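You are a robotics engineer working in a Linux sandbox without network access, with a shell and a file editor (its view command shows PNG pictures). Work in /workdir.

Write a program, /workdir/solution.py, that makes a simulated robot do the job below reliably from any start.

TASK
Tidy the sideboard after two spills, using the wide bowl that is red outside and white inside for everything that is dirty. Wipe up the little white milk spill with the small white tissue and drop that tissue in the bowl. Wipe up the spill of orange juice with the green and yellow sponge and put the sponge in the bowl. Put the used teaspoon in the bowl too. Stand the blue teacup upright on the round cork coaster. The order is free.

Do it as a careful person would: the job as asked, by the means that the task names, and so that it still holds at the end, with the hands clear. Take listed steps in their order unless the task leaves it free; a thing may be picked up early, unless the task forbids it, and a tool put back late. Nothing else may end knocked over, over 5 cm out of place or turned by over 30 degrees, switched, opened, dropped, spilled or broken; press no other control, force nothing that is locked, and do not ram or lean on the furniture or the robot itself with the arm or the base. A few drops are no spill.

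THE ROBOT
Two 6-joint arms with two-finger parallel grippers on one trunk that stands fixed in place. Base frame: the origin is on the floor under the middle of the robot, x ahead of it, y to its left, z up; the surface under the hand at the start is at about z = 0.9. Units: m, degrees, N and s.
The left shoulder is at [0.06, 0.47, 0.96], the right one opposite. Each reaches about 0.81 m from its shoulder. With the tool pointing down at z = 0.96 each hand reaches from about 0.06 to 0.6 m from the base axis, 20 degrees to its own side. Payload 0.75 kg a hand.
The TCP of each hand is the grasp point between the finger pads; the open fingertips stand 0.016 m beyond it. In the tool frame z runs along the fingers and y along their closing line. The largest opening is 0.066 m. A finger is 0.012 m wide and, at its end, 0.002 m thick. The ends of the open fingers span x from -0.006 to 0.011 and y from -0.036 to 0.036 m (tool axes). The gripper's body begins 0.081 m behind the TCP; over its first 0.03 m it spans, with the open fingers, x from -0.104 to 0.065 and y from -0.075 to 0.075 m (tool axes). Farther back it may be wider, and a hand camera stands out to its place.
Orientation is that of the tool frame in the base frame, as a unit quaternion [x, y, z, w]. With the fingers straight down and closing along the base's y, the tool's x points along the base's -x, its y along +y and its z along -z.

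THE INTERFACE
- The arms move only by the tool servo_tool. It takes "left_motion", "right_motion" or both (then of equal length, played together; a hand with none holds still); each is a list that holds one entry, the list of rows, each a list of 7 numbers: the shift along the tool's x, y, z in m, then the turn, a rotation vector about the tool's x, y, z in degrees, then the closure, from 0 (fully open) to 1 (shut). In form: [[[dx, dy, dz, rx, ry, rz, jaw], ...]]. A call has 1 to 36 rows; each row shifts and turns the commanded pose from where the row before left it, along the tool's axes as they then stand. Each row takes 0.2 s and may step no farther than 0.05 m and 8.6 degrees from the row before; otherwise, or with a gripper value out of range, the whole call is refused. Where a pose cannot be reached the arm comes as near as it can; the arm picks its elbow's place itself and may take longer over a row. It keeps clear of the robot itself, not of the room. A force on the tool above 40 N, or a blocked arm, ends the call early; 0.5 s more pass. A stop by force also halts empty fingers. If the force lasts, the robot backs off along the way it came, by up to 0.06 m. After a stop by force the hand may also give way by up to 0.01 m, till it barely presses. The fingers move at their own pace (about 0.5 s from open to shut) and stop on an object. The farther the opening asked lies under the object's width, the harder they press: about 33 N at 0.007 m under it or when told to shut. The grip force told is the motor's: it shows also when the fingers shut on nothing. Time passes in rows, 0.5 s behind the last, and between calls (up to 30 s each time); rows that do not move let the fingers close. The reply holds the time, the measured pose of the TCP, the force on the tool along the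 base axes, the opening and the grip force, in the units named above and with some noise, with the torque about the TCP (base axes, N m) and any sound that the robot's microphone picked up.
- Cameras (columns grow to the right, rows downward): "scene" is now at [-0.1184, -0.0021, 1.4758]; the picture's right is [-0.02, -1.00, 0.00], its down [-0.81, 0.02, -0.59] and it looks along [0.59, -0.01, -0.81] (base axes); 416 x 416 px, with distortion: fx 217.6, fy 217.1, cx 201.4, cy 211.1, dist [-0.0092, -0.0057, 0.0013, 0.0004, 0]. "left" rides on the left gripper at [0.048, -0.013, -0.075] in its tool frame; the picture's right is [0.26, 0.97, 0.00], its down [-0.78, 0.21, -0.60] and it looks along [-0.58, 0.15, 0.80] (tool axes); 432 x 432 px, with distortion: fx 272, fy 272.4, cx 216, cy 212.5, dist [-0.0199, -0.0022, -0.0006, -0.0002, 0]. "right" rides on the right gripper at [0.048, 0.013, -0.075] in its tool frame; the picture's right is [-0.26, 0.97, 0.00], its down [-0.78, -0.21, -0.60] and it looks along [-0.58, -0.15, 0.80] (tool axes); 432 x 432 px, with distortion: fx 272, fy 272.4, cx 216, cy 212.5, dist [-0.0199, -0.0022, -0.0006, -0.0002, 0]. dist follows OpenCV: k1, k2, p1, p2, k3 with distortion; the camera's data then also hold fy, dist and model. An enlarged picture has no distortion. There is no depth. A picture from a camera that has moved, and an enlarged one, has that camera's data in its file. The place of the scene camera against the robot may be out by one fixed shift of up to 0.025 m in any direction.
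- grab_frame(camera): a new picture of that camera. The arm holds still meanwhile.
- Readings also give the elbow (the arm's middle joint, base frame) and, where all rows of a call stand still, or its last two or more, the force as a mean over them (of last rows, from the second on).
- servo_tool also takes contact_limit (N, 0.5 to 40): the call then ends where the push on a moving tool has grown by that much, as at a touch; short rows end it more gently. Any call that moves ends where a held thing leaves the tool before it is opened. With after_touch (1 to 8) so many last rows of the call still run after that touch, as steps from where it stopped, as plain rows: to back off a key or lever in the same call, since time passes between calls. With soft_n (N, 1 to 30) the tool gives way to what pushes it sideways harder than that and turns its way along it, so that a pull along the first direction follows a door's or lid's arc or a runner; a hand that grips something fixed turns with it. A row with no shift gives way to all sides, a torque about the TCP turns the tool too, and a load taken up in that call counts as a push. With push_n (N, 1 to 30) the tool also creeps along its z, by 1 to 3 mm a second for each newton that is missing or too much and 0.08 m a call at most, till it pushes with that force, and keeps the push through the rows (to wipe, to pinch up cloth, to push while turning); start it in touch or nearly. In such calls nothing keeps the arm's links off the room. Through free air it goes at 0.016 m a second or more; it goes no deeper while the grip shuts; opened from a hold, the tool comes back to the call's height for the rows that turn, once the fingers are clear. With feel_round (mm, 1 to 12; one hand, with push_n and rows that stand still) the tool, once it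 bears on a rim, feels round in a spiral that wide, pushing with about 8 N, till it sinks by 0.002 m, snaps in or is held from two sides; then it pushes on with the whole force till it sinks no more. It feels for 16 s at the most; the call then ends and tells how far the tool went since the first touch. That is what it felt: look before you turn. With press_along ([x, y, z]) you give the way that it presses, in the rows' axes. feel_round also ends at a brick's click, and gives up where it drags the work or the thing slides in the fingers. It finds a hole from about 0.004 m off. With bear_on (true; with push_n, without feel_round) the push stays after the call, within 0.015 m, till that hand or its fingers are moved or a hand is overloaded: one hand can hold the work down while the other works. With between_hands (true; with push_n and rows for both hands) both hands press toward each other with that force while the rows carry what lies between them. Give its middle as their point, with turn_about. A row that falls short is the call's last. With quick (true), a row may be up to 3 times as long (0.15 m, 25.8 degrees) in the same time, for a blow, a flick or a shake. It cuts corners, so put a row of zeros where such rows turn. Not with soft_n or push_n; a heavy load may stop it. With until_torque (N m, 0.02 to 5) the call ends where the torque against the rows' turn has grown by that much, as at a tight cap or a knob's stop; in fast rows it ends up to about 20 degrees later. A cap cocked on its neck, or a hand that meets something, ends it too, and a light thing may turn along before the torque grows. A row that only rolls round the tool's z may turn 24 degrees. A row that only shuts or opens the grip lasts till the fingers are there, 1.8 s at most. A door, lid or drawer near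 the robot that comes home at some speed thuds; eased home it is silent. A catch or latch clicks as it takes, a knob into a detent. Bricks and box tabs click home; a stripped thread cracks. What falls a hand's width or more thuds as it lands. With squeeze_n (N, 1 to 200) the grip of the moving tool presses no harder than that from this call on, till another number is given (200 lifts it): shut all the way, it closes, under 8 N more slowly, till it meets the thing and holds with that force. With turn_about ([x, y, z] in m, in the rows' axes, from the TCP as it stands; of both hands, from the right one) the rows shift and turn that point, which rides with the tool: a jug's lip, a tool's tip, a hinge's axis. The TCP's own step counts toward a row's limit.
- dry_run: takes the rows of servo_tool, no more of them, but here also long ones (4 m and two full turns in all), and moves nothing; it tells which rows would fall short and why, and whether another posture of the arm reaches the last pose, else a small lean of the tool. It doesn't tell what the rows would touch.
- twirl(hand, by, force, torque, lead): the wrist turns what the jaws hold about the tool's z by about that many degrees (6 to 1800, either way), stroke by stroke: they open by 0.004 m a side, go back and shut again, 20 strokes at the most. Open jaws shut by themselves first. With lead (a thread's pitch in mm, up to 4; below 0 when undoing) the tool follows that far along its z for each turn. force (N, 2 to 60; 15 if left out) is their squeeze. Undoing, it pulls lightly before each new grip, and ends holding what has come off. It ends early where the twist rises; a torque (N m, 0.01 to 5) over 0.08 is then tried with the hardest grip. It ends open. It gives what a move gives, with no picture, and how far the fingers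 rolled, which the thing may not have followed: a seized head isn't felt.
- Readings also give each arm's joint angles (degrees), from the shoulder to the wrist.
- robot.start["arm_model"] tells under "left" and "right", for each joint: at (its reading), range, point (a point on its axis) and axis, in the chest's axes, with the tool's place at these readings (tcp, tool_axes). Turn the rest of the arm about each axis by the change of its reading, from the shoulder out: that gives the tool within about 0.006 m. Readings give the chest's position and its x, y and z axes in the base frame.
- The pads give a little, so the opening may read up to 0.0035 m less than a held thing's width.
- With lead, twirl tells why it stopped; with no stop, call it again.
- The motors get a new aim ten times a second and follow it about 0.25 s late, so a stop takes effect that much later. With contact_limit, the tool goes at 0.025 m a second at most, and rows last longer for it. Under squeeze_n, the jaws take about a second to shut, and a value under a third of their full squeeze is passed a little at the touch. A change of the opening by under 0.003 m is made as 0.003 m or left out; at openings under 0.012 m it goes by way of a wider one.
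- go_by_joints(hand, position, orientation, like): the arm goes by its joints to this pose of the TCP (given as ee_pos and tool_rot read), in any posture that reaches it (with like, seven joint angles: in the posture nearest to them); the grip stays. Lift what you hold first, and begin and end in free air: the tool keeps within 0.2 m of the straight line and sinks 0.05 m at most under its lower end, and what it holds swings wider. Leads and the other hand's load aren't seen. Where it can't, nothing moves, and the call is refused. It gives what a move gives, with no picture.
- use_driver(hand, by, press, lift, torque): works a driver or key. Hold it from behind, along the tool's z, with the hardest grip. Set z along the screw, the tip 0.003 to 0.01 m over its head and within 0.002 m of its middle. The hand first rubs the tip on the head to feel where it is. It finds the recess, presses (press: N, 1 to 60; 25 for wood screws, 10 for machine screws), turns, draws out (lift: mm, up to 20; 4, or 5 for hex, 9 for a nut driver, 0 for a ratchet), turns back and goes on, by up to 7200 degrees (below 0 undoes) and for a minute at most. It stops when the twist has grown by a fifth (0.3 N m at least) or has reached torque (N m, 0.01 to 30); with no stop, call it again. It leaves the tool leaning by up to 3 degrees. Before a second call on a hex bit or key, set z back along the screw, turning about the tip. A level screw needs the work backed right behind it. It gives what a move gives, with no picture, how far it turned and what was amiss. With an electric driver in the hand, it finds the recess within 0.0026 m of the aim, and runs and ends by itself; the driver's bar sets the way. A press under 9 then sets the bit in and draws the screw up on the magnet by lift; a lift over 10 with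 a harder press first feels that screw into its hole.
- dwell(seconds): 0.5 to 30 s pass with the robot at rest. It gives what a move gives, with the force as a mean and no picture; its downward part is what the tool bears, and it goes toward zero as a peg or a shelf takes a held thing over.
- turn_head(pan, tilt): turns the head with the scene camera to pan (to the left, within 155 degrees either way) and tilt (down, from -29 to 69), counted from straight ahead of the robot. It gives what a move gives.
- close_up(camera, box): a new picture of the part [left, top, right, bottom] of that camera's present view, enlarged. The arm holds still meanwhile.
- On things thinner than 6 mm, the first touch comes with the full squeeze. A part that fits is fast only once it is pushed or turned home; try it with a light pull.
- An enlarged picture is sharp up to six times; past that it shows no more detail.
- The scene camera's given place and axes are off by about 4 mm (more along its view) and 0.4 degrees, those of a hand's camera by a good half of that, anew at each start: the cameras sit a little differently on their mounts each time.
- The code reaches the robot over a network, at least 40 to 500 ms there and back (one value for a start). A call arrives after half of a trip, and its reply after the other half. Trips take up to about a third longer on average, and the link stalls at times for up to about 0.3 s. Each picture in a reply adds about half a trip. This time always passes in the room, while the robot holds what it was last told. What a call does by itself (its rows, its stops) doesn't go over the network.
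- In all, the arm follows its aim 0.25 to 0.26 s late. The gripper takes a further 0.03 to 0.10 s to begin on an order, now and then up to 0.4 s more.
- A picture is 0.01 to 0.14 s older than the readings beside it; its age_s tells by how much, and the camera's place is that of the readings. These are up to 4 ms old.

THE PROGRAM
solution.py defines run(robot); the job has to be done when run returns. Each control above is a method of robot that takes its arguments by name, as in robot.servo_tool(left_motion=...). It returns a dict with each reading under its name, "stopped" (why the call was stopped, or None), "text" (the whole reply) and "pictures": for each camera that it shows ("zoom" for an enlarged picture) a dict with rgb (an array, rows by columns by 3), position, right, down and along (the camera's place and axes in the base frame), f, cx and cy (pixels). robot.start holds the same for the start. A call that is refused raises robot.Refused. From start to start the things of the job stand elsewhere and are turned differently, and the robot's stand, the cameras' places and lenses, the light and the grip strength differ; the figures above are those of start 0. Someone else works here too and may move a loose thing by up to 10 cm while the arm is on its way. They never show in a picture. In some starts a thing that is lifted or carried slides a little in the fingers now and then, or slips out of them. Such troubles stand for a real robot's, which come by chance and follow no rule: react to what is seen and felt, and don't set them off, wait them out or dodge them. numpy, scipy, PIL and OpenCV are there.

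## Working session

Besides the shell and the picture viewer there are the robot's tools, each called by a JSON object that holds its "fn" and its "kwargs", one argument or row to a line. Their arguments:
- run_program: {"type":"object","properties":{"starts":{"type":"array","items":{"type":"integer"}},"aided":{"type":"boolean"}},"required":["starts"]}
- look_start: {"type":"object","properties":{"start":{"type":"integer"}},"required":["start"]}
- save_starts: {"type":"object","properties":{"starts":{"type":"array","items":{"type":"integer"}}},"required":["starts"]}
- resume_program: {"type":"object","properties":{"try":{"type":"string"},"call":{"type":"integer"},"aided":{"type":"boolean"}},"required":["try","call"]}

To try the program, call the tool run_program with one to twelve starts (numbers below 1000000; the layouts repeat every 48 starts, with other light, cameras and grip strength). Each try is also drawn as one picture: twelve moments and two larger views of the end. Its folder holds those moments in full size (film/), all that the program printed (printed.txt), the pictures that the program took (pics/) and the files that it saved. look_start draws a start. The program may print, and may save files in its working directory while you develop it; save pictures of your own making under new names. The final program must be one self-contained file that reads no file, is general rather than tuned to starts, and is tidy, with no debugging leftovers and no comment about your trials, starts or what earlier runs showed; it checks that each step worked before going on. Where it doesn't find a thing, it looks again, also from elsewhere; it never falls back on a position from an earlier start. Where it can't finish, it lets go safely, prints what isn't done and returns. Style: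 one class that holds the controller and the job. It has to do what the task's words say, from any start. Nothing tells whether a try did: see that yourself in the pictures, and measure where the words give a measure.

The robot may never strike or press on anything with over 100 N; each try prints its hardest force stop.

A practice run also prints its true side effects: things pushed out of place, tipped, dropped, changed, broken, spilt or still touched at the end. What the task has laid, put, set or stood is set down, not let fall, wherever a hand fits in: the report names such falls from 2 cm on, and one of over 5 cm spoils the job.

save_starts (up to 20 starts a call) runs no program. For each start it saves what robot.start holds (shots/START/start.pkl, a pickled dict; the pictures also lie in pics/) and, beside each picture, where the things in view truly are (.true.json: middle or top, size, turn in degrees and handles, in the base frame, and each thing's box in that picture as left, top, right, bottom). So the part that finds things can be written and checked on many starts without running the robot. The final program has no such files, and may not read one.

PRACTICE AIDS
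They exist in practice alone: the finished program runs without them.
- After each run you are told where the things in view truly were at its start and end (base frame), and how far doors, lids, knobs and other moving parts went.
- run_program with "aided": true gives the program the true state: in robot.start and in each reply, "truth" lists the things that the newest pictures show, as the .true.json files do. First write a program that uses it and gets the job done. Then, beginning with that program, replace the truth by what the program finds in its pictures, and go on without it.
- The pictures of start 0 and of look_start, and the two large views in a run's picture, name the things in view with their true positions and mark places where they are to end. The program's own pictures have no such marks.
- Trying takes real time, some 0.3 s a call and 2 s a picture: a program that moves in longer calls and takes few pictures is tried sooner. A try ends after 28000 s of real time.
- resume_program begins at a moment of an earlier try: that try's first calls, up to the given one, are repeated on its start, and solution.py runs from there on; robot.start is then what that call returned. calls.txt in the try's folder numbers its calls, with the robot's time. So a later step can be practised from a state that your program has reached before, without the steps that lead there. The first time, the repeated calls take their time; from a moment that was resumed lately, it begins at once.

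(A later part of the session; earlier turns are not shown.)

```bash
cd /workdir; cat src/a_head.py src/b_arm.py
```

```text
"""Tidies the sideboard after two spills.

The head camera finds the things, the hand cameras calibrate each arm against them, and every
grasp, stroke and path is chosen by its reach and clearance in a model of the sideboard.

A pose is [x, y, z, heading, roll, lean] of the true TCP. With no roll or lean the fingers point
down and the hand camera looks along the heading. Roll tips the fingers to the left, lean forward.
"""
from contextlib import suppress
from copy import copy
from itertools import product
from types import SimpleNamespace

import cv2
import numpy as np
from scipy import ndimage
from scipy.linalg import circulant
from scipy.optimize import differential_evolution, least_squares
from scipy.spatial.transform import Rotation

TABLE = 0.9
TABLE_DEPTH = 0.45
UP = np.array([0.0, 0.0, 1.0])
NOWHERE = np.full(3, np.inf)
DEG = np.pi / 180
COMPASS = np.arange(0, 360, 10) * DEG

SHOULDER = {"left": np.array([0.06, 0.47, 0.96]), "right": np.array([0.06, -0.47, 0.96])}
UPPER_ARM, FOREARM, HAND, FINGERTIP, SPAN = 0.306, 0.3, 0.2, 0.016, 0.066
REST = {"left": np.array([0.17, 0.66, 1.16, 60 * DEG, 0, 0]),
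        "right": np.array([0.17, -0.66, 1.16, -60 * DEG, 0, 0])}
DOWN, UPRIGHT = Rotation.from_quat([0, 1, 0, 0]), Rotation.identity()
# Balls (x, y, z, radius) in the tool frame that cover one shut finger and the rest of the hand.
FINGER_BALLS = np.array([[0.002, 0.001, 0.009, 0.007], [0.002, 0.004, -0.004, 0.01],
                         [0, 0.008, -0.02, 0.013], [0, 0.013, -0.04, 0.017], [0, 0.017, -0.062, 0.02]])
HAND_BALLS = np.array([[0, -0.052, -0.103, 0.03], [0, 0.052, -0.103, 0.03], [0, 0, -0.11, 0.038],
                       [0.051, 0, -0.08, 0.03], [-0.078, 0, -0.107, 0.034],
                       [0, 0, -0.155, 0.045], [0, 0, -0.2, 0.045]])

# Level outlines that can be fitted: colour, height, half length, half width, corner radius.
SHAPES = {"bowl": ("white", 0.985, 0.0942, 0.0942, 0.0942),
          "cup": ("pale", 0.962, 0.0432, 0.0432, 0.0432),
          "coaster": ("orange", 0.905, 0.05, 0.05, 0.05),
          "sponge": ("green", 0.93, 0.0487, 0.0337, 0.01)}
# The bowl's wall from foot to rim (out, up), and the radius and height of the other things.
BOWL_WALL = np.array([0.065, 0.077])
BULK = {"cup": (0.044, 0.065), "coaster": (0.05, 0.006), "sponge": (0.052, 0.032),
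        "tissue": (0.05, 0.012), "spoon": (0.05, 0.012)}
# The cup's blue wall from foot to rim: the height and the radius.
CUP_WALL = np.array([[0.002, 0.023], [0.008, 0.025], [0.018, 0.033], [0.03, 0.039], [0.045, 0.042], [0.062, 0.0435]])
# White things in the warm light of the room, with no colour cast.
WHITE = np.array([1.04, 1.01, 0.95])
JUG_RADIUS, JUG_REACH = 0.064, 0.115
# The spoon's handle from its end to its neck: the way from the spoon's middle, half the width, the height.
SPOON_HANDLE = np.array([[-0.066, 0.0045, 0.001], [-0.05, 0.0042, 0.001], [-0.02, 0.0037, 0.006], [0, 0.0029, 0.01],
                         [0.018, 0.0021, 0.013]])
# How far behind its middle the spoon is held, and how well a place matches one that is likely or sure.
SPOON_GRIP, SPOON_LIKELY, SPOON_SURE = 0.012, 0.25, 0.32
# How far the command may lead the tool, and how far a loaded tool hangs below it on its way.
LEAD_LIMIT, SAG = np.repeat([0.035, 5 * DEG], 3), 0.014
# The wrist is never sent farther than this from the shoulder.
FULL_STRETCH = 0.593
# Shut jaws hold something while they stay open by more than this; for a firm hold the sponge needs more.
HELD_OPENING, SPONGE_OPENING = 0.0005, 0.004
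# So many pixels that ride along with the fingertips show that something clings to them.
CLING_PIXELS = 250
# The shift in the tool frame that slides the open jaws off the sponge.
SPONGE_SLIDE = np.array([0.03, 0, -0.012])
# A pose or a path that strains the arm or crowds a thing more than this is not used.
TOO_TIGHT = 60
# The strain that is accepted to spare the cup a stop on its way.
RELAY_PRICE = 22
# How large the errors may be: of the six joints, of a whole arm, and of one hand-camera view.
ARM_SPREAD = np.r_[np.array([0.7, 0.9, 1.1, 2.5, 2.5, 2.5, 0.3, 0.3, 0.3]) * DEG, 0.002, 0.002, 0.003]
VIEW_SPREAD = np.repeat([0.3 * DEG, 0.002], 3)
# How much larger or smaller than its shape a thing may look to a camera.
OUTLINE_SPREAD = 0.0008
# A glimpse of a thing is not believed where it is farther than this from its last place.
FARTHEST_MOVE = 0.12
# The top-down chart of the sideboard: its first cell, cell size and number of cells in x and y.
CHART_ORIGIN, CELL, CHART_SIZE = np.array([0.12, -0.9]), 0.0015, (520, 1300)


class SideboardJob:
    """The controller of both arms and the job that they do."""

    def __init__(self, robot):
        self.robot = robot
        self.state = dict(robot.start)
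        self.errors = {"scene": np.zeros(6), "left": np.zeros(12), "right": np.zeros(12)}
        self.level = {side: 0.0 for side in SHOULDER}
        self.command = {side: self.reading(side) for side in SHOULDER}
        self.lead = {side: np.zeros(6) for side in SHOULDER}
        self.jaw = {side: 1 - min(self.state[side + "_opening"] / SPAN, 1) for side in SHOULDER}
        self.load = {side: None for side in SHOULDER}
        self.front, self.back, self.tall, self.jugs = 0.2, 0.75, np.ones(CHART_SIZE), []
        self.whites, self.scene, self.wide = {}, None, None
        self.things, self.seen, self.spills, self.handles = {}, set(), {}, []
        self.sightings, self.marks, self.covers, self.relay_price = [], {}, {}, RELAY_PRICE
        self.handled, self.fallen, self.wiped, self.binned, self.troubles = set(), set(), set(), set(), {}

    def call(self, control, **arguments):
        reply = getattr(self.robot, control)(**arguments)
        self.state.update(reply)
        return reply

    # ------------------------------------------------------------------ geometry of the arms

    @staticmethod
    def toward(heading):
        return np.stack([np.cos(heading), np.sin(heading), np.zeros_like(heading, float)], -1)

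    @staticmethod
    def apart(first, second):
        """The distance of two places, seen from above."""
        return np.linalg.norm(np.subtract(first[:2], second[:2]))

    @staticmethod
    def grid(*degrees):
        """All combinations of these angles in radians, one row for each kind of angle."""
        return np.array(list(product(*degrees))).T * DEG

    @staticmethod
    def wrap(angle):
        return (angle + np.pi) % (2 * np.pi) - np.pi

    @staticmethod
    def bearing(side, points):
        """The direction from the shoulder to each point."""
        offset = np.asarray(points)[..., :2] - SHOULDER[side][:2]
        return np.arctan2(offset[..., 1], offset[..., 0])

    @staticmethod
    def frame(poses):
        """The tool's rotation at each pose."""
        return Rotation.from_euler("ZXY", np.asarray(poses, float)[..., 3:] * [1, 1, -1]) * DOWN

    @staticmethod
    def pose_of(position, turn):
        return np.concatenate([position, (turn * DOWN.inv()).as_euler("ZXY") * [1, 1, -1]], -1)

    @staticmethod
    def shifted(poses, offset):
        poses = np.array(poses, float)
        poses[..., :3] += offset
        return poses

    def placing(self, point, target, angles):
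        """The poses with these angles that bring a point of the tool frame to the target."""
        angles = np.atleast_2d(angles)
        return np.c_[target - self.frame(np.c_[0 * angles, angles]).apply(point), angles]

    def leaning_out(self, side, target, headings, tilts):
        """Heading, roll and lean for each heading and each tilt of the fingers away from the shoulder."""
        heading, tilt = np.array(list(product(headings, tilts))).T
        away = self.bearing(side, target) - heading
        return np.c_[heading, np.arctan(np.tan(tilt) * np.sin(away)), np.arcsin(np.sin(tilt) * np.cos(away))]

    @staticmethod
    def linkage(side, position, turn):
        """The elbow, the wrist and the six joint axes that bring the tool there."""
        fingers = turn.apply(UP)
        wrist = position - HAND * fingers
        span = wrist - SHOULDER[side]
        distance = np.linalg.norm(span, axis=-1, keepdims=True)
        hinge = np.cross(UP, span)
        hinge /= np.linalg.norm(hinge, axis=-1, keepdims=True)
        along = np.minimum((UPPER_ARM ** 2 - FOREARM ** 2 + distance ** 2) / (2 * distance), UPPER_ARM)
        rise = np.sqrt(UPPER_ARM ** 2 - along ** 2)
        elbow = SHOULDER[side] + (along * span + rise * np.cross(span, hinge)) / distance
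        forearm = (wrist - elbow) / np.linalg.norm(wrist - elbow, axis=-1, keepdims=True)
        bend = np.cross(forearm, fingers)
        bend /= np.linalg.norm(bend, axis=-1, keepdims=True) + 1e-9
        return elbow, wrist, (UP, hinge, hinge, forearm, bend, fingers)

    def error_basis(self, side, position, turn):
        """How the tool turns and shifts with an offset of each joint, and with a fixed error."""
        elbow, wrist, axes = self.linkage(side, position, turn)
        pivots = (SHOULDER[side], SHOULDER[side], elbow, wrist, wrist, wrist)
        return np.c_[np.array([np.r_[a, np.cross(a, position - p)] for a, p in zip(axes, pivots)]).T, np.eye(6)]

    def reading(self, side):
        return np.array(self.state[side + "_ee_pos"]), Rotation.from_quat(self.state[side + "_tool_rot"])

    def error(self, side, position, turn):
        """How the true tool is turned and shifted there, by the calibration and by the last touch of the top."""
        return self.error_basis(side, position, turn) @ self.errors[side] + np.r_[np.zeros(5), self.level[side]]

    def pose(self, side):
        """Where the tool truly is."""
        position, turn = self.reading(side)
        error = self.error(side, position, turn)
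        return self.pose_of(position + error[3:], Rotation.from_rotvec(error[:3]) * turn)

    def balls(self, side, poses, opening, load=None):
        """Centres and radii of balls that cover the fingers, a load, the hand and the arm."""
        poses = np.atleast_2d(poses)
        turn = self.frame(poses)
        finger = FINGER_BALLS + [0, opening / 2, 0, 0]
        tool = np.r_[finger, finger * [1, -1, 1, 1], load.balls if load else np.empty((0, 4)), HAND_BALLS]
        elbow, wrist, _ = self.linkage(side, poses[:, :3], turn)
        share = np.linspace(0.15, 1, 6)[:, None]
        centres = np.concatenate([poses[:, None, :3] + np.einsum("nij,kj->nki", turn.as_matrix(), tool[:, :3]),
                                  wrist[:, None] + share * (elbow - wrist)[:, None],
                                  elbow[:, None] + share * (SHOULDER[side] - elbow)[:, None]], 1)
        return centres, np.r_[tool[:, 3], np.full(12, 0.04)]

    # ------------------------------------------------------------------ reach and clearance

    def gaps(self, centres, radii, ignore):
        """For each obstacle, how far each ball is from it."""
        flat, z = centres[..., :2], centres[..., 2]

        def column(place, radius, top):
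            out, over = np.linalg.norm(flat - place, axis=-1) - radius, z - top
            return np.hypot(np.maximum(out, 0), np.maximum(over, 0)) + np.minimum(np.maximum(out, over), 0) - radii

        yield self.sample(self.tall, flat) - radii
        for jug in self.jugs:
            yield column(jug, np.where(z > TABLE + 0.07, JUG_REACH, JUG_RADIUS), TABLE + 0.34)
        for name, spot in self.things.items():
            if name in ignore:
                continue
            if name == "bowl":
                wall = np.stack([np.linalg.norm(flat - spot[:2], axis=-1) - 0.03, z - TABLE - 0.008], -1)
                share = np.clip(wall @ BOWL_WALL / (BOWL_WALL @ BOWL_WALL), 0, 1)
                yield np.linalg.norm(wall - share[..., None] * BOWL_WALL, axis=-1) - radii
            else:
                yield column(spot[:2], BULK[name][0], TABLE + BULK[name][1])
        if "cup" in self.things and "handle" not in ignore:
            for handle in self.handles:
                yield column(self.things["cup"][:2] + 0.057 * self.toward(handle)[:2], 0.012, TABLE + 0.058)

    def strain(self, side, poses, opening, load=None, ignore=(), margin=0.02):
        """How awkward each pose is: near the arm's limits, or near something."""
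        poses = np.atleast_2d(poses)
        turn = self.frame(poses)
        read = Rotation.from_rotvec(-self.error(side, *self.reading(side))[:3]) * turn
        elbow, wrist, (_, hinge, _, forearm, bend, fingers) = self.linkage(side, poses[:, :3], read)

        def angle(a, b):
            return np.arccos(np.clip((a * b).sum(-1), -1, 1)) / DEG

        distance, pitch = np.linalg.norm(wrist - SHOULDER[side], axis=1), angle(forearm, fingers)
        excess = [(distance - 0.545) / 0.008, (distance - 0.578) / 0.0015, (0.2 - distance) / 0.01,
                  (pitch - 114) / 1.2, (28 - pitch) / 2.2,
                  (angle(hinge, bend) - 90) / 6, (angle(bend, read.apply([0, 1, 0])) - 150) / 2.5,
                  (angle(UP, (elbow - SHOULDER[side]) / UPPER_ARM) - 73) / 0.8]
        centres, radii = self.balls(side, poses, opening, load)
        body = -12 - len(HAND_BALLS)
        for gap in self.gaps(centres, radii, ignore):
            excess += [(margin - gap.min(1)) / margin * 5, (0.008 - gap[:, body:].min(1)) / 0.0015]
        excess.append((0.015 - (centres[:, body:, 2] - radii[body:] - TABLE).min(1)) / 0.003)
        return (np.maximum(excess, 0) ** 2).sum(0)

    def path(self, side, stops, count):
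        """Poses along the stops, swinging round the shoulder, with that many to each leg."""
        polar = np.array(stops, float)
        bearings = self.bearing(side, polar)
        polar[:, 0] = np.linalg.norm(polar[:, :2] - SHOULDER[side][:2], axis=1)
        polar[:, 1], polar[:, 3] = bearings, self.wrap(polar[:, 3] - bearings)
        steps = np.linspace(0, len(polar) - 1, count * (len(polar) - 1) + 1)
        radius, bearing, z, yaw, roll, lean = (np.interp(steps, np.arange(len(polar)), c) for c in polar.T)
        return np.c_[SHOULDER[side][0] + radius * np.cos(bearing), SHOULDER[side][1] + radius * np.sin(bearing),
                     z, bearing + yaw, roll, lean]

    def route(self, side, goal, opening, ignore):
        """The stops of a short, low and clear way to the goal."""
        ends = np.array([self.pose(side), goal])
        bearings = self.bearing(side, ends)
        radii = np.linalg.norm(ends[:, :2] - SHOULDER[side][:2], axis=1)
        load, ways = self.load[side], []
        turns = [(0, 1), (0, 0), (1, 1)]
        for radius, rise, turn in product((None, 0.22, 0.3, 0.38, 0.46, 0.54), (0, 0.04, 0.08, 0.13, 0.2), turns):
            vias = ends[list(turn)]
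            vias[:, 3] += bearings - bearings[list(turn)]
            reach = radii if radius is None else np.full(2, radius)
            vias[:, :2] = SHOULDER[side][:2] + reach[:, None] * np.c_[np.cos(bearings), np.sin(bearings)]
            vias[:, 2] = np.maximum(ends[:, 2].min() + rise, ends[:, 2] if not load else 0)
            ways.append(np.array([ends[0], *vias, ends[1]]))
            if not (load and load.name == "cup"):
                ways.append(ways[-1] * [[1] * 6, [1] * 4 + [0] * 2, [1] * 4 + [0] * 2, [1] * 6])
        paths = np.array([self.path(side, way, 14) for way in ways])
        strain = self.strain(side, paths.reshape(-1, 6), opening, load, ignore, 0.05).reshape(len(ways), -1)
        steps = np.linalg.norm(np.diff(paths[..., :3], axis=1), axis=2) + 0.002
        aloft = (paths[:, 1:, 2] - TABLE) * 40 + np.maximum(self.front + 0.07 - paths[:, 1:, 0], 0) * 600
        cost = (steps * (8 + 6 * strain[:, 1:] + (aloft if load else 0))).sum(1) + strain.max(1)
        best = cost.argmin()
        if strain[best].max() > TOO_TIGHT + strain[best, [0, -1]].max():
            raise RuntimeError("there is no clear way for the %s arm" % side)
        return ways[best]

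    # ------------------------------------------------------------------ motion

    def follow(self, side, poses):
        """Sends the tool through the poses, led by what makes up for the joints' lag.

        Tells whether it went all the way; raises where the load is lost or the arm meets something.
        """
        position, turn = self.command[side]
        rows, reached = [], []
        for pose in poses:
            error = self.error(side, pose[:3], self.frame(pose))
            aim = Rotation.from_rotvec(self.lead[side][3:] - error[:3]) * self.frame(pose)
            span = pose[:3] - error[3:] + self.lead[side][:3] - aim.apply(HAND * UP) - SHOULDER[side]
            span *= min(FULL_STRETCH / np.linalg.norm(span), 1)
            shift, twist = SHOULDER[side] + span + aim.apply(HAND * UP) - position, (turn.inv() * aim).as_rotvec()
            parts = int(max(np.linalg.norm(shift) / 0.045, np.linalg.norm(twist) / (8 * DEG))) + 1
            for _ in range(parts):
                rows.append(np.r_[turn.inv().apply(shift / parts), twist / parts / DEG, self.jaw[side]].tolist())
                position, turn = position + shift / parts, turn * Rotation.from_rotvec(twist / parts)
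                reached.append((position, turn))
        for first in range(0, len(rows), 36):
            reply = self.call("servo_tool", **{side + "_motion": [rows[first:first + 36]]})
            self.command[side] = reached[:first + 36][-1]
            cut_short = reply["stopped"] or "out of reach" in reply["text"]
            if cut_short:
                self.command[side], self.lead[side] = self.reading(side), np.zeros(6)
                break
        load = self.load[side]
        if load and not self.holds(side):
            self.unload(side)
            self.fallen.add(load.name)
            raise RuntimeError("the %s slipped out of the hand" % load.name)
        if reply["stopped"] and "held thing" not in reply["stopped"]:
            raise RuntimeError("the %s arm met something" % side)
        return not cut_short

    def sweep(self, side, poses, pace):
        """Follows a line of poses at that many metres a row, and takes it up again after a false alarm."""
        poses = np.array(poses, float)
        poses[:, 3] = np.unwrap(poses[:, 3])
        steps = np.diff(poses, axis=0)
        rows = np.maximum(np.linalg.norm(steps[:, :3], axis=1) / pace, np.linalg.norm(steps[:, 3:], axis=1) / (6 * DEG))
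        rows = np.r_[0, np.cumsum(rows + 1e-6)]
        marks = np.linspace(0, rows[-1], int(rows[-1]) + 2)[1:]
        poses = np.array([np.interp(marks, rows, column) for column in poses.T]).T
        for _ in range(6):
            if self.follow(side, poses):
                return
            poses = poses[np.linalg.norm(self.miss(side, poses) * [1, 1, 1, 0.1, 0.1, 0.1], axis=1).argmin():]
        raise RuntimeError("the %s arm keeps stopping" % side)

    def miss(self, side, poses):
        """The shift and the turn from the tool to these poses."""
        now = self.pose(side)
        return np.concatenate([poses[..., :3] - now[:3], (self.frame(poses) * self.frame(now).inv()).as_rotvec()], -1)

    def settle(self, side, pose, axes=(1, 1, 1), tries=2):
        """Leads the command on until the tool is at the pose, along the given axes."""
        for _ in range(tries):
            miss = self.miss(side, pose) * [*axes, 1, 1, 1]
            if np.linalg.norm(miss[:3]) < 0.002:
                break
            self.lead[side] = np.clip(self.lead[side] + miss, -LEAD_LIMIT, LEAD_LIMIT)
            self.follow(side, [pose])

    def line(self, side, goal, pace=0.015):
        self.sweep(side, [self.pose(side), goal], pace)

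    def travel(self, side, goal, ignore=()):
        """Goes to the goal by a way that keeps clear of all things but those to ignore."""
        opening = max(self.state[side + "_opening"], SPAN * (1 - self.jaw[side]))
        stops = self.route(side, goal, opening, ignore)
        stops[:-1, 2] += SAG if self.load[side] else 0
        self.lead[side] = np.zeros(6)
        self.sweep(side, self.path(side, stops, 12), 0.025 if self.load[side] else 0.04)

    def descend(self, side, goal, feel=0.0):
        """Comes straight down to the goal, or up to feel further, and rests lightly on what it meets.

        The joints' friction makes the tool trail its command and shows as a force; a touch adds to both.
        """
        self.settle(side, self.shifted(goal, (self.pose(side)[2] - goal[2]) * UP), (1, 1, 0), 1)
        aim = self.shifted(goal, min(0.012 + feel / 2, self.pose(side)[2] - goal[2]) * UP)
        self.line(side, aim, 0.01)
        lag = max(self.pose(side)[2] - aim[2] - self.lead[side][2], 0.004)
        friction = np.clip(self.state[side + "_wrist_force"][2], 7, 12)
        for _ in range(15):
            if self.pose(side)[2] < goal[2] - feel + 0.001:
                self.lead[side][2] += aim[2] - self.pose(side)[2]
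                return
            aim[2] -= min(0.005, self.pose(side)[2] - goal[2] + feel + 0.001)
            lead = self.lead[side] + self.miss(side, aim) * [0.5, 0.5, 0, 0.5, 0.5, 0.5]
            self.lead[side] = np.clip(lead, -LEAD_LIMIT, LEAD_LIMIT)
            self.follow(side, [aim])
            if (self.pose(side)[2] - aim[2] - self.lead[side][2] > lag + 0.007
                    or self.state[side + "_wrist_force"][2] > friction + 9):
                break
        self.lead[side][2] = 0.0
        self.follow(side, [self.shifted(aim, (self.pose(side)[2] - aim[2]) * UP)])

    def touch(self, side, pose):
        """Sets the fingertips on the top, which they should meet at this pose, and learns their height from it."""
        self.descend(side, pose, feel=0.014)
        error = pose[2] + 0.001 - self.pose(side)[2]
        if error + self.level[side] < -0.016:
            raise RuntimeError("the %s hand came down on something" % side)
        self.level[side] = np.clip(self.level[side] + error, -0.012, 0.012)

    def grip(self, side, jaw, **options):
        self.jaw[side] = jaw
        self.call("servo_tool", **{side + "_motion": [[[0, 0, 0, 0, 0, 0, jaw]] * 4]}, **options)

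    def clap(self, side):
        """Shuts and opens the open jaws twice, to shed what clings to a finger."""
        self.jaw[side] = 0.0
        self.call("servo_tool", **{side + "_motion": [[[0] * 6 + [jaw] for jaw in (1, 1, 1, 0, 0, 0) * 2]]})

    def holds(self, side):
        return self.state[side + "_opening"] > HELD_OPENING

    def lift(self, side, height):
        """Raises the tool, and draws it back where the arm is at full stretch."""
        now = self.pose(side)
        back = -self.toward(self.bearing(side, now))
        ways = np.array([self.shifted(now, height * UP + min(k, 1.5 * height) * back) for k in (0, 0.02, 0.04, 0.07)])
        load = self.load[side]
        strain = self.strain(side, ways, self.state[side + "_opening"], load, ("cup", "handle", "coaster"))
        self.lead[side] = np.r_[self.lead[side][:2], 0.005, self.lead[side][3:]]
        self.sweep(side, [now, self.shifted(now, 0.4 * height * UP), ways[(strain + np.arange(4)).argmin()]], 0.012)

    def rest(self, side):
        if np.linalg.norm(self.miss(side, REST[side])[:3]) > 0.04:
            self.travel(side, REST[side])
```

```bash
cd /workdir; cat src/c_vision.py src/d_things.py
```

```text
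    # ------------------------------------------------------------------ pictures

    def view_of(self, picture, camera):
        """A picture without distortion and colour cast, with its camera and what the arms hide."""
        lens = np.array([[picture["f"], 0, picture["cx"]],
                         [0, picture.get("fy", picture["f"]), picture["cy"]], [0, 0, 1]])
        rgb = picture["rgb"]
        if "dist" in picture:
            rgb = cv2.undistort(rgb, lens, np.array(picture["dist"], float))
        rgb = rgb.astype(np.float32)
        smooth = cv2.GaussianBlur(rgb, (0, 0), 1.5)
        high, low = smooth.max(2), smooth.min(2)
        whites = smooth[(high > 150) & (high < 250) & (low > 0.62 * high)]
        if len(whites) > self.whites.get(camera, (2000,))[0]:
            self.whites[camera] = len(whites), np.median(whites / whites.mean(1, keepdims=True), 0)
        view = SimpleNamespace(
            camera=camera, lens=lens, rgb=rgb * np.float32(WHITE / self.whites.get(camera, (0, WHITE))[1]),
            place=np.array(picture["position"], float),
            axes=np.array([picture["right"], picture["down"], picture["along"]], float).T)
        view.pivot, view.basis = view.place, np.eye(6)
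        if camera != "scene":
            view.pivot, turn = self.reading(camera)
            view.basis = self.error_basis(camera, view.pivot, turn)
        view.hidden = self.hidden_by_arms(view)
        view.masks = self.colour_masks(view)
        return view

    def hidden_by_arms(self, view):
        """The pixels that the robot's own arms and hands cover."""
        hidden = np.zeros(view.rgb.shape[:2], np.uint8)
        place, axes = self.camera_pose(view)
        for side in SHOULDER:
            centres, radii = self.balls(side, self.pose(side), self.state[side + "_opening"])
            margin = 0.003 if side == view.camera else 0.015
            for centre, radius in zip(centres[0], radii + margin):
                if (centre - place) @ axes[:, 2] > 1.2 * radius:
                    sight = (centre - place) / np.linalg.norm(centre - place)
                    across = np.cross(sight, axes[:, 1])
                    across /= np.linalg.norm(across)
                    ring = self.circle([0, 0], 1.1 * radius, 0)[:, :2] @ [across, np.cross(sight, across)]
                    ring = centre + ring
                    if ((ring - place) @ axes[:, 2]).min() > 0.003:
                        cv2.fillConvexPoly(hidden, self.project(view, ring).astype(np.int32), 1)
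        return hidden > 0

    @staticmethod
    def colour_masks(view):
        smooth = cv2.GaussianBlur(view.rgb, (0, 0), 0.8)
        red, green, blue = cv2.split(smooth)
        high, low = smooth.max(2), smooth.min(2)
        masks = {"white": (low > 0.65 * high) & (high > 125),
                 "pale": (low > 0.65 * high) & (high > 90),
                 "grey": (low > 0.65 * high) & (high > 50),
                 "green": (green > 1.25 * red + 3) & (green > 1.15 * blue),
                 "yellow": (red > 80) & (green > 0.8 * red) & (green < 1.1 * red) & (blue < 0.6 * green),
                 "orange": (red > 105) & (red > 1.15 * green) & (blue < 0.75 * red) & (blue > 0.25 * red),
                 "blue": (blue > 1.5 * red + 12) & (green > 1.3 * red) & (blue > 1.25 * green),
                 "near blue": cv2.dilate(np.uint8((blue > 1.12 * red + 4) & (blue > 45)), np.ones((9, 9))) > 0,
                 "purple": (blue > 1.6 * green + 4) & (red > 0.95 * green),
                 "brown": red > 1.35 * blue + 2,
                 "board": red > 3 * blue}
        return dict(masks, sponge=masks["green"] | masks["yellow"])

    def camera_pose(self, view, error=None):
        """Where the camera truly was: its given pose, turned about the pivot and shifted."""
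        if error is None:
            error = view.basis @ self.errors[view.camera]
        turn = Rotation.from_rotvec(error[:3]).as_matrix()
        return view.pivot + turn @ (view.place - view.pivot) + error[3:], turn @ view.axes

    def project(self, view, points):
        place, axes = self.camera_pose(view)
        pixels = (np.atleast_2d(points) - place) @ axes @ view.lens.T
        return pixels[:, :2] / np.maximum(pixels[:, 2:], 1e-3)

    def ground(self, view, pixels, height, error=None):
        """Where the rays through these pixels meet the level at that height."""
        place, axes = self.camera_pose(view, error)
        rays = np.c_[pixels, np.ones(len(pixels))] @ np.linalg.inv(view.lens).T @ axes.T
        return place[:2] + rays[:, :2] * (height - place[2]) / np.minimum(rays[:, 2:], -1e-3)

    def chart(self, view, image, height):
        """The image as seen from straight above, rows along x and columns along y."""
        place, axes = self.camera_pose(view)
        cells = np.array([[0, CELL, CHART_ORIGIN[0] - place[0]],
                          [CELL, 0, CHART_ORIGIN[1] - place[1]], [0, 0, height - place[2]]])
        warp = view.lens @ axes.T @ cells
        chart = cv2.warpPerspective(image.astype(np.float32), warp, CHART_SIZE[::-1],
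                                    flags=cv2.INTER_LINEAR | cv2.WARP_INVERSE_MAP)
        rows, columns = np.ogrid[:CHART_SIZE[0], :CHART_SIZE[1]]
        chart[warp[2, 0] * columns + warp[2, 1] * rows + warp[2, 2] < 0.02] = 0
        return chart

    @staticmethod
    def sample(chart, points):
        cells = (np.asarray(points)[..., :2] - CHART_ORIGIN) / CELL
        return ndimage.map_coordinates(chart, np.moveaxis(cells, -1, 0), order=1, mode="nearest")

    @staticmethod
    def places(mask):
        return CHART_ORIGIN + CELL * np.argwhere(mask)

    @staticmethod
    def circle(centre, radius, height):
        angles = np.linspace(0, 2 * np.pi, 24, endpoint=False)
        return np.c_[centre[0] + radius * np.cos(angles), centre[1] + radius * np.sin(angles),
                     np.full(24, height)]

    def outline(self, name, grow):
        """Points round the top of a known thing, grown by that much."""
        _, top, length, width, corner = SHAPES[name]
        x, y, yaw = self.things[name]
        ring = self.circle([0, 0], corner + grow, 0)[:, :2]
        ring += np.sign(ring) * [length - corner, width - corner]
        return ring @ [self.toward(yaw), self.toward(yaw + np.pi / 2)] + [x, y, top]

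    def silhouette(self, view, name, grow):
        """The pixels that a known thing, grown by that much, covers."""
        covered = np.zeros(view.rgb.shape[:2], np.uint8)
        if name in self.things:
            ring, foot = self.outline(name, grow), {"bowl": 0.45, "cup": 0.75}.get(name, 1)
            points = np.r_[ring, (ring - ring.mean(0)) * foot + [*self.things[name][:2], TABLE]]
            place, axes = self.camera_pose(view)
            points = points[(points - place) @ axes[:, 2] > 0.02]
            if len(points):
                cv2.fillConvexPoly(covered, cv2.convexHull(self.project(view, points).astype(np.int32)), 1)
        return covered > 0

    # ------------------------------------------------------------------ things with a known outline

    @staticmethod
    def outlines(view, mask):
        """For each blob: its edge to a fraction of a pixel, points just inside, and its contour."""
        mask = cv2.morphologyEx(mask.astype(np.uint8), cv2.MORPH_OPEN, np.ones((3, 3), np.uint8))
        for contour in cv2.findContours(mask, cv2.RETR_EXTERNAL, cv2.CHAIN_APPROX_NONE)[0]:
            if cv2.contourArea(contour) < 150:
                continue
            edge = ndimage.gaussian_filter1d(contour[:, 0].astype(float), 2.5, axis=0, mode="wrap")
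            along = np.roll(edge, -1, 0) - np.roll(edge, 1, 0)
            out = np.c_[-along[:, 1], along[:, 0]] / (np.linalg.norm(along, axis=1)[:, None] + 1e-9)
            across = edge[:, None] + out[:, None] * np.arange(-4, 4.1, 0.5)[:, None]
            colours = cv2.remap(view.rgb, across.astype(np.float32), None, cv2.INTER_LINEAR,
                                borderMode=cv2.BORDER_REPLICATE)
            outer = colours[:, -2:].mean(1)
            contrast = colours[:, :2].mean(1) - outer
            inside = np.einsum("nkc,nc->nk", colours - outer[:, None], contrast)
            inside = np.clip(inside / ((contrast ** 2).sum(1)[:, None] + 1e-6), 0, 1)
            edge = edge + out * (0.5 * inside.sum(1) - 4.25)[:, None]
            columns, rows = contour[:, 0].T
            seen = ((np.minimum(rows, columns) > 4) & (rows < mask.shape[0] - 5)
                    & (columns < mask.shape[1] - 5) & (np.linalg.norm(contrast, axis=1) > 15))
            seen &= ~(view.hidden[rows, columns] & (np.ptp(outer, axis=1) < 0.25 * outer.max(1)))
            chosen = np.flatnonzero(seen)[::1 + seen.sum() // 120]
            if len(chosen) > 15:
                yield edge[chosen], (edge - 2 * out)[chosen], contour

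    @staticmethod
    def beyond(name, spots, points):
        """How far each point lies outside the thing's outline, for each spot (x, y, yaw) of it."""
        _, _, length, width, corner = SHAPES[name]
        spots = np.asarray(spots)[..., None, :]
        dx, dy = points[:, 0] - spots[..., 0], points[:, 1] - spots[..., 1]
        cos, sin = np.cos(spots[..., 2]), np.sin(spots[..., 2])
        u = np.abs(dx * cos + dy * sin) - (length - corner)
        v = np.abs(dy * cos - dx * sin) - (width - corner)
        return np.hypot(np.maximum(u, 0), np.maximum(v, 0)) + np.minimum(np.maximum(u, v), 0) - corner

    def fit_outline(self, name, edge, inner):
        """The spot where the outline fits most edge points, and which points those are."""
        _, _, length, width, _ = SHAPES[name]
        low, high = edge.min(0) - width / 2, edge.max(0) + width / 2
        yaws = np.arange(0, np.pi, 10 * DEG) if length > width else [0.0]
        spots = np.stack(np.meshgrid(np.arange(low[0], high[0], 0.006), np.arange(low[1], high[1], 0.006),
                                     yaws), -1).reshape(-1, 3)
        gaps = self.beyond(name, spots, edge)
        facing = self.beyond(name, spots, inner) < gaps
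        best = (np.maximum(1 - (gaps / 0.009) ** 2, 0) * facing).sum(1).argmax()
        fits = facing[best] & (np.abs(gaps[best]) < 0.012)

        def misfit(guess):
            return np.r_[self.beyond(name, guess[:3], edge[fits]) - guess[3], guess[3] * 0.5]

        guess = least_squares(misfit, np.r_[spots[best], 0], loss="cauchy", f_scale=0.002, max_nfev=20,
                              bounds=([-9, -9, -9, -0.005], [9, 9, 9, 0.005])).x
        return guess[:3], fits & (np.abs(self.beyond(name, guess[:3], edge) - guess[3]) < 0.004)

    def sight(self, view, name, colour=None):
        """The best match of the bowl, cup, coaster or sponge in a view, or None."""
        usual, height, length, _, _ = SHAPES[name]
        mask, best = view.masks[colour or usual], None
        if name == "coaster":
            mask = mask & ~self.silhouette(view, "bowl", -0.002)
        for pixels, inner, contour in self.outlines(view, mask):
            edge = self.ground(view, pixels, height)
            near = (edge[:, 0] > self.front - 0.08) & (edge[:, 0] < self.back + 0.04) & (np.abs(edge[:, 1]) < 0.9)
            if near.sum() < 15 or not length < np.ptp(edge[near], axis=0).max() < 0.5:
                continue
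            pixels, edge = pixels[near], edge[near]
            spot, fits = self.fit_outline(name, edge, self.ground(view, inner[near], height))
            around = np.arctan2(*(edge[fits] - spot[:2]).T) % (2 * np.pi)
            cover = len(set((around / (15 * DEG)).astype(int))) / 24
            if (best is None or cover > best.cover) and self.looks_like(view, name, spot, cover, contour, pixels[fits]):
                best = SimpleNamespace(name=name, view=view, spot=spot, pixels=pixels[fits], cover=cover)
        return best

    def looks_like(self, view, name, spot, cover, contour, pixels):
        """Whether enough of the outline shows, with the speckle of cork or the blue of the cup where they belong."""
        if name == "coaster":
            blob = cv2.drawContours(np.zeros(view.hidden.shape, np.uint8), [contour], 0, 1, -1)
            core = cv2.erode(blob, np.ones((7, 7), np.uint8)) > 0
            grey = view.rgb[..., 1]
            speckle = np.abs(cv2.GaussianBlur(grey, (0, 0), 0.7) - cv2.medianBlur(grey, 5))[core]
            return cover > 0.25 and core.sum() > 30 and (cover > 0.8 or speckle.mean() > 0.012 * grey[core].mean())
        if name == "cup":
            blue = self.places(self.chart(view, view.masks["blue"], SHAPES[name][1]) > 0.5)
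            edged = ndimage.map_coordinates(view.masks["near blue"], pixels.T[::-1], order=0)
            return cover > 0.55 and edged.mean() > 0.35 and (np.linalg.norm(blue - spot[:2], axis=1) < 0.08).sum() > 8
        return cover > (0.3 if name == "bowl" else 0.55)

    # ------------------------------------------------------------------ calibration

    def calibrate(self):
        """Fits the errors of the head camera and the arms so that all these outlines agree.

        Each sighting has a mark: those with the same mark show the same thing at the same spot.
        """
        sightings = self.sightings
        views = list({id(s.view): s.view for s in sightings}.values())
        marks = {s.mark: s.spot for s in sightings[::-1]}
        spread = {"scene": np.repeat([0.5 * DEG, 0.012], 3), "left": ARM_SPREAD, "right": ARM_SPREAD}
        start = dict(self.errors, **{str(id(v)): np.zeros(6) for v in views if v.camera != "scene"}, **marks)
        spread.update({key: VIEW_SPREAD for key in start if key.isdigit()})
        for key in product(self.errors, SHAPES):
            start[key], spread[key] = np.zeros(1), np.full(1, OUTLINE_SPREAD)
        ends = np.cumsum([len(v) for v in start.values()])
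        slot = {key: np.arange(end - len(start[key]), end) for key, end in zip(start, ends)}
        values = np.concatenate(list(start.values()))
        prior = np.concatenate([spread.get(key, np.full(3, np.inf)) for key in start]) ** -2.0
        for scale in (0.01, 0.005, 0.002, 0.001, 0.001, 0.001):
            matrix, gradient = np.diag(prior + 1.0), prior * values
            for s in sightings:
                chain = np.zeros((10, len(values)))
                chain[:6, slot[s.view.camera]] = s.view.basis
                if s.view.camera != "scene":
                    chain[:6, slot[str(id(s.view))]] = np.eye(6)
                chain[6:, np.r_[slot[s.mark], slot[s.view.camera, s.name]]] = np.eye(4)
                height = SHAPES[s.name][1]
                gaps = np.array([self.beyond(s.name, v[6:9], self.ground(s.view, s.pixels, height, v[:6])) - v[9]
                                 for v in chain @ values + np.r_[np.zeros((1, 10)), 1e-5 * np.eye(10)]])
                slopes = ((gaps[1:] - gaps[0]) / 1e-5).T @ chain
                weights = 10 * s.cover / len(s.pixels) / (scale ** 2 + gaps[0] ** 2)
                matrix += slopes.T @ (weights[:, None] * slopes)
                gradient += slopes.T @ (weights * gaps[0])
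            values = values - np.linalg.solve(matrix, gradient)
        self.errors = {camera: values[slot[camera]] for camera in self.errors}
        for s in sightings:
            s.spot = values[slot[s.mark]]

    # ------------------------------------------------------------------ the sideboard and the other things

    def map_room(self, view):
        """Finds the sideboard's edges and charts the distance to all that stands tall on it."""
        xs, ys = (CHART_ORIGIN[k] + CELL * np.arange(CHART_SIZE[k]) for k in (0, 1))
        middle = np.abs(ys) < 0.35
        seen = self.chart(view, ~view.hidden, TABLE)[:, middle].sum(1)
        brown = self.chart(view, view.masks["brown"] & ~view.hidden, TABLE)[:, middle].sum(1)
        self.front = xs[np.argmin(np.cumsum(brown - 0.5 * seen))]
        self.back = self.front + TABLE_DEPTH
        cloth = ndimage.binary_opening(self.chart(view, view.masks["purple"], TABLE + 0.03) > 0.5, iterations=4)
        tall = cloth & (xs > self.front + 0.1)[:, None] | (xs > self.back)[:, None]
        self.tall = CELL * (ndimage.distance_transform_edt(~tall) - ndimage.distance_transform_edt(tall))
        self.jugs = self.find_jugs(view)

    def find_jugs(self, view):
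        """Steel jugs show as grey bands before the brown backboard, and end where they stand."""
        eye = self.camera_pose(view)[0][:2]
        angles = np.arange(-60, 60, 0.25) * DEG
        rays = np.c_[np.cos(angles), np.sin(angles)]
        board = eye + ((self.back - eye[0]) / rays[:, 0] * np.linspace(1.04, 1.2, 9)[:, None])[..., None] * rays
        steel = ~(view.masks["board"] | view.masks["purple"] | view.hidden) & (view.rgb.max(2) > 8)
        columns, rows = self.project(view, np.c_[board.reshape(-1, 2), np.full(board.size // 2, TABLE)]).T
        band = ndimage.map_coordinates(steel, [rows, columns], order=0).reshape(9, -1).mean(0) > 0.5
        shine = self.chart(view, view.rgb[..., 2], TABLE)
        jugs = []
        for (run,) in ndimage.find_objects(ndimage.label(ndimage.binary_closing(band, iterations=4))[0]):
            bearing = angles[run].mean()
            if np.ptp(angles[run]) > 3.5 * DEG:
                ranges = np.arange(self.front + 0.1 - eye[0], self.back - eye[0], 0.003) / np.cos(bearing)
                fan = rays[np.abs(angles - bearing) < 2 * DEG]
                profile = np.log(self.sample(shine, eye + ranges[:, None, None] * fan).mean(1) + 8)
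                foot = ranges[ndimage.gaussian_filter1d(profile, 3, order=1).argmax()]
                jugs.append(eye + (foot + JUG_RADIUS) * self.toward(bearing)[:2])
        return jugs

    def open_table(self, view):
        """The chart of where the view shows the sideboard's top, or something flat on it."""
        covered = view.hidden | view.masks["blue"] | view.masks["purple"]
        for name in SHAPES:
            covered = covered | self.silhouette(view, name, 0.008 if name in ("bowl", "cup") else 0.005)
        inside = ndimage.binary_erosion(ndimage.binary_fill_holes(view.rgb.max(2) > 0), iterations=3)
        shown = self.chart(view, ~covered & inside, TABLE) > 0.99
        shown[:int((self.front + 0.03 - CHART_ORIGIN[0]) / CELL)] = False
        shown &= (self.tall > 0.01) & (np.abs(CHART_ORIGIN[1] + CELL * np.arange(CHART_SIZE[1])) < 0.7)
        eye = self.camera_pose(view)[0][:2]
        for jug in self.jugs:
            ends = (np.array([jug, jug + 2 * (jug - eye)]) - CHART_ORIGIN)[:, ::-1] / CELL
            shown &= cv2.line(np.ones(CHART_SIZE, np.uint8), *ends.astype(int), 0, int(0.19 / CELL)) > 0
        return shown

    def patches(self, view, colour, shown):
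        """Flat patches of a colour, the largest first, with how crisp their edges are."""
        mask = ndimage.binary_opening((self.chart(view, view.masks[colour], TABLE) > 0.5) & shown, iterations=2)
        rgb = self.chart(view, view.rgb, TABLE)
        light = rgb.mean(2)
        labels = ndimage.label(mask)[0]
        found = []
        for label in np.flatnonzero(np.bincount(labels.ravel()) * CELL ** 2 > 2e-4)[1:]:
            blob = np.uint8(labels == label)
            depth = cv2.distanceTransform(blob, cv2.DIST_L2, 5) * CELL
            around = cv2.distanceTransform(1 - blob, cv2.DIST_L2, 5) * CELL
            rim = (around > 0.002) & (around < 0.006)
            if (rim & shown).any():
                found.append(SimpleNamespace(
                    points=self.places(blob), distance=around, area=blob.sum() * CELL ** 2, radius=depth.max(),
                    middle=self.places(depth > 0.7 * depth.max()).mean(0), whole=shown[rim].mean(),
                    colour=np.median(rgb[blob > 0], 0),
                    glare=ndimage.binary_dilation(mask & (around > 0.01), iterations=4),
                    crisp=1 - np.median(light[rim & shown]) / np.median(light[blob > 0]),
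                    mottle=light[depth > 0.45 * depth.max()].std() / light[blob > 0].mean()))
        return sorted(found, key=lambda patch: -patch.area)

    def find_spoon(self, view, shown, match):
        """The spoon is a glinting oval with a thin, long handle that slopes down from its neck."""
        rgb = cv2.GaussianBlur(self.chart(view, view.rgb, TABLE + 0.008), (0, 0), 0.7)
        shown = ndimage.binary_erosion(shown, iterations=2)
        rgb = rgb[tuple(ndimage.distance_transform_edt(~shown, return_distances=False, return_indices=True))]
        ground, beside = (np.float32(cv2.medianBlur(np.uint8(np.clip(rgb, 0, 255)), size)) for size in (31, 15))
        glint = np.maximum(rgb - ground, 0)[..., 2] + 0.7 * np.maximum(ground - rgb, 0)[..., 0]
        glint = np.minimum(glint / (0.35 * ground.mean(2) + 12), 1) * shown
        ovals = cv2.GaussianBlur(glint, (0, 0), 6) - 1.3 * cv2.GaussianBlur(glint, (0, 0), 20)
        streaks = np.minimum(2 * np.abs(np.log((rgb + 10) / (beside + 10))).max(2), 1) * shown
        streaks = cv2.GaussianBlur(streaks, (0, 0), 1)
        peaks = (ovals == cv2.dilate(ovals, np.ones((15, 15)))) & (ovals > 0.05)
        heads = self.places(peaks)[np.argsort(-ovals[peaks])][:12]
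        heads = (heads[:, None] + np.array(list(product(np.arange(-3, 4) * 0.003, repeat=2)))).reshape(-1, 2)
        angles = np.arange(0, 2 * np.pi, 2 * DEG)
        along = self.toward(angles)[:, :2]
        eye = self.camera_pose(view)[0]
        slant = ((heads - eye[:2]) / (eye[2] - TABLE))[:, None, None] * np.linspace(0.004, -0.006, 20)[:, None]
        line = heads[:, None, None] + along[:, None] * np.linspace(0.03, 0.11, 20)[:, None] + slant
        aside = (along[:, ::-1] * [-0.012, 0.012])[:, None]
        flanks = np.maximum(self.sample(streaks, line + aside), self.sample(streaks, line - aside))
        ridge = np.minimum(self.sample(streaks, line) - flanks, 0.5).mean(2)
        scores = np.sqrt(np.maximum(ridge, 0) * np.maximum(self.sample(ovals, heads), 0)[:, None])
        if scores.max(initial=0) < match:
            return None
        head, angle = np.unravel_index(scores.argmax(), scores.shape)
        return SimpleNamespace(middle=heads[head] + 0.048 * along[angle], yaw=angles[angle] - np.pi)

    def clinging(self, first, second):
        """How many pixels of fine detail near the fingertips keep their place in two views of a moving hand.

        Straight edges that slide along themselves don't count: they also match when they are shifted.
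        """
        before, after = (cv2.GaussianBlur(light, (0, 0), 1.2) - cv2.GaussianBlur(light, (0, 0), 2.5)
                         for light in (np.log(view.rgb.mean(2) + 15) for view in (first, second)))
        pose = self.pose(second.camera)
        tips = self.project(second, pose[:3] + self.frame(pose).apply([[0, y, FINGERTIP] for y in (-0.03, 0.03)]))
        near = cv2.line(np.zeros(after.shape, np.uint8), *tips.astype(int), 1, 170) > 0
        near &= ndimage.binary_erosion(~second.hidden & (second.rgb.max(2) > 0), iterations=5)

        def agreement(shift):
            shifted = np.roll(before, shift, (0, 1))
            return np.sign(shifted * after)[near & (np.minimum(abs(shifted), abs(after)) > 0.015)].sum()

        shifts = np.round(self.circle([0, 0], 12, 0)[:, :2]).astype(int)
        return agreement((0, 0)) - max(0, *map(agreement, shifts))

    def spoon_edges(self, view, spots):
        """For each spot of the spoon, how well edges in a close view follow its outline, and how much of it shows."""
        ways, angles = np.linspace(*SPOON_HANDLE[[0, -1], 0], 15), np.linspace(-150, 150, 20) * DEG
        widths, heights = (np.interp(ways, SPOON_HANDLE[:, 0], SPOON_HANDLE[:, k]) for k in (1, 2))
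        cos, sin = np.cos(angles), np.sin(angles)
        outline = np.r_[ways + 1j * widths, ways - 1j * widths, 0.0475 + 0.0225 * cos + 0.0143j * sin]
        outward = np.r_[np.repeat([1j, -1j], 15), np.exp(1j * np.arctan2(0.0225 * sin, 0.0143 * cos))]
        heights = np.tile(TABLE + np.r_[heights, heights, np.full(20, 0.01)], len(spots))
        light = cv2.GaussianBlur(np.log(view.rgb + 15), (0, 0), 0.8)
        slopes = cv2.Sobel(light, -1, 1, 0) + 1j * cv2.Sobel(light, -1, 0, 1)
        clear = ndimage.binary_erosion(view.rgb.max(2) > 0, iterations=3) & ~view.hidden
        grain = clear * (slopes ** 2).sum(2) / ((np.abs(slopes) ** 2).sum(2) + 0.06)

        def pixels(offset):
            points = (spots[:, :1] + 1j * spots[:, 1:2] + np.exp(1j * spots[:, 2:]) * (outline + offset)).ravel()
            return self.project(view, np.c_[points.real, points.imag, heights]).T[::-1].reshape(2, len(spots), -1)

        on, beside, ahead = pixels(0), pixels(0.007 * outward), pixels(0.001j * outward)
        across = -np.exp(-2j * np.arctan2(*(ahead - on)))
        edge, clutter = ((ndimage.map_coordinates(grain, at, order=1) * across).real for at in (on, beside))
        shown = ndimage.map_coordinates(clear, on, order=0)
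        edge = (edge - np.maximum(clutter, 0)) * shown
        handle, head = (edge[:, part].sum(1) / (shown[:, part].sum(1) + 1) for part in (np.s_[:30], np.s_[30:]))
        return np.minimum(handle, head), np.minimum(shown[:, :30].mean(1), shown[:, 30:].mean(1))

    def find_handle(self, view):
        """The direction of the cup's handle, if blue shows beside its body; else None."""
        centre = self.things["cup"][:2]
        blue = view.masks["blue"] & ~self.silhouette(view, "cup", 0.008)
        offsets = self.places(self.chart(view, blue, TABLE + 0.047) > 0.5) - centre
        offsets = offsets[np.linalg.norm(offsets, axis=1) < 0.085]
        return np.arctan2(*offsets.mean(0)[::-1]) if len(offsets) > 8 else None

    def cup_match(self, views, guesses):
        """How well the cup's blue wall and pale opening fit the views, for each guess of its middle and its tilt."""
        heights, around = np.linspace(0.004, 0.058, 8), self.toward(COMPASS[::2])
        radii = np.interp(heights, *CUP_WALL.T)
        rings = np.c_[np.r_[radii, 0.015, 0.035], np.r_[heights, 0.062, 0.062] - 0.031]
        facets = rings[:, :1] * np.r_[np.c_[np.ones(8), -np.gradient(radii, heights)], [[0, 2.5]] * 2]
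        turns = Rotation.from_rotvec(np.c_[guesses[:, 3:], np.zeros(len(guesses))]).as_matrix()
        points, normals = (np.einsum("nij,rkj->nrki", turns, part[:, :1, None] * around + part[:, 1:, None] * UP)
                           for part in (rings, facets))
        points += guesses[:, None, None, :3]
        match = 0
        for view in views:
            rays = self.camera_pose(view)[0] - points
            facing = np.maximum((rays * normals).sum(3), 0) / np.linalg.norm(rays, axis=3)
            pixels = self.project(view, points.reshape(-1, 3)).T[::-1].reshape(2, *facing.shape)
            blue, grey, sponge, hidden = (ndimage.map_coordinates(mask.view(np.uint8), pixels, float, order=1) for mask
                                          in (*map(view.masks.get, ("blue", "grey", "sponge")), view.hidden))
            fits = np.concatenate([2 * blue[:, :8], grey[:, 8:]], 1) - 1
            match += (facing * fits * (1 - np.maximum(sponge, hidden))).sum((1, 2))
        return match

    def fit_cup(self, views, place):
        """The foot and the turn of a cup that lies anyhow near this place."""
        bounds = [*np.add.outer(place, [-0.07, 0.07]), (TABLE + 0.025, TABLE + 0.13), (-2.4, 2.4), (-2.4, 2.4)]
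        best = differential_evolution(lambda guesses: -self.cup_match(views, guesses.T), bounds, popsize=40, tol=0.003,
                                      maxiter=120, seed=0, polish=False, updating="deferred", vectorized=True).x
        turn = Rotation.from_rotvec([*best[3:], 0])
        return best[:3] - turn.apply(0.031 * UP), turn
```

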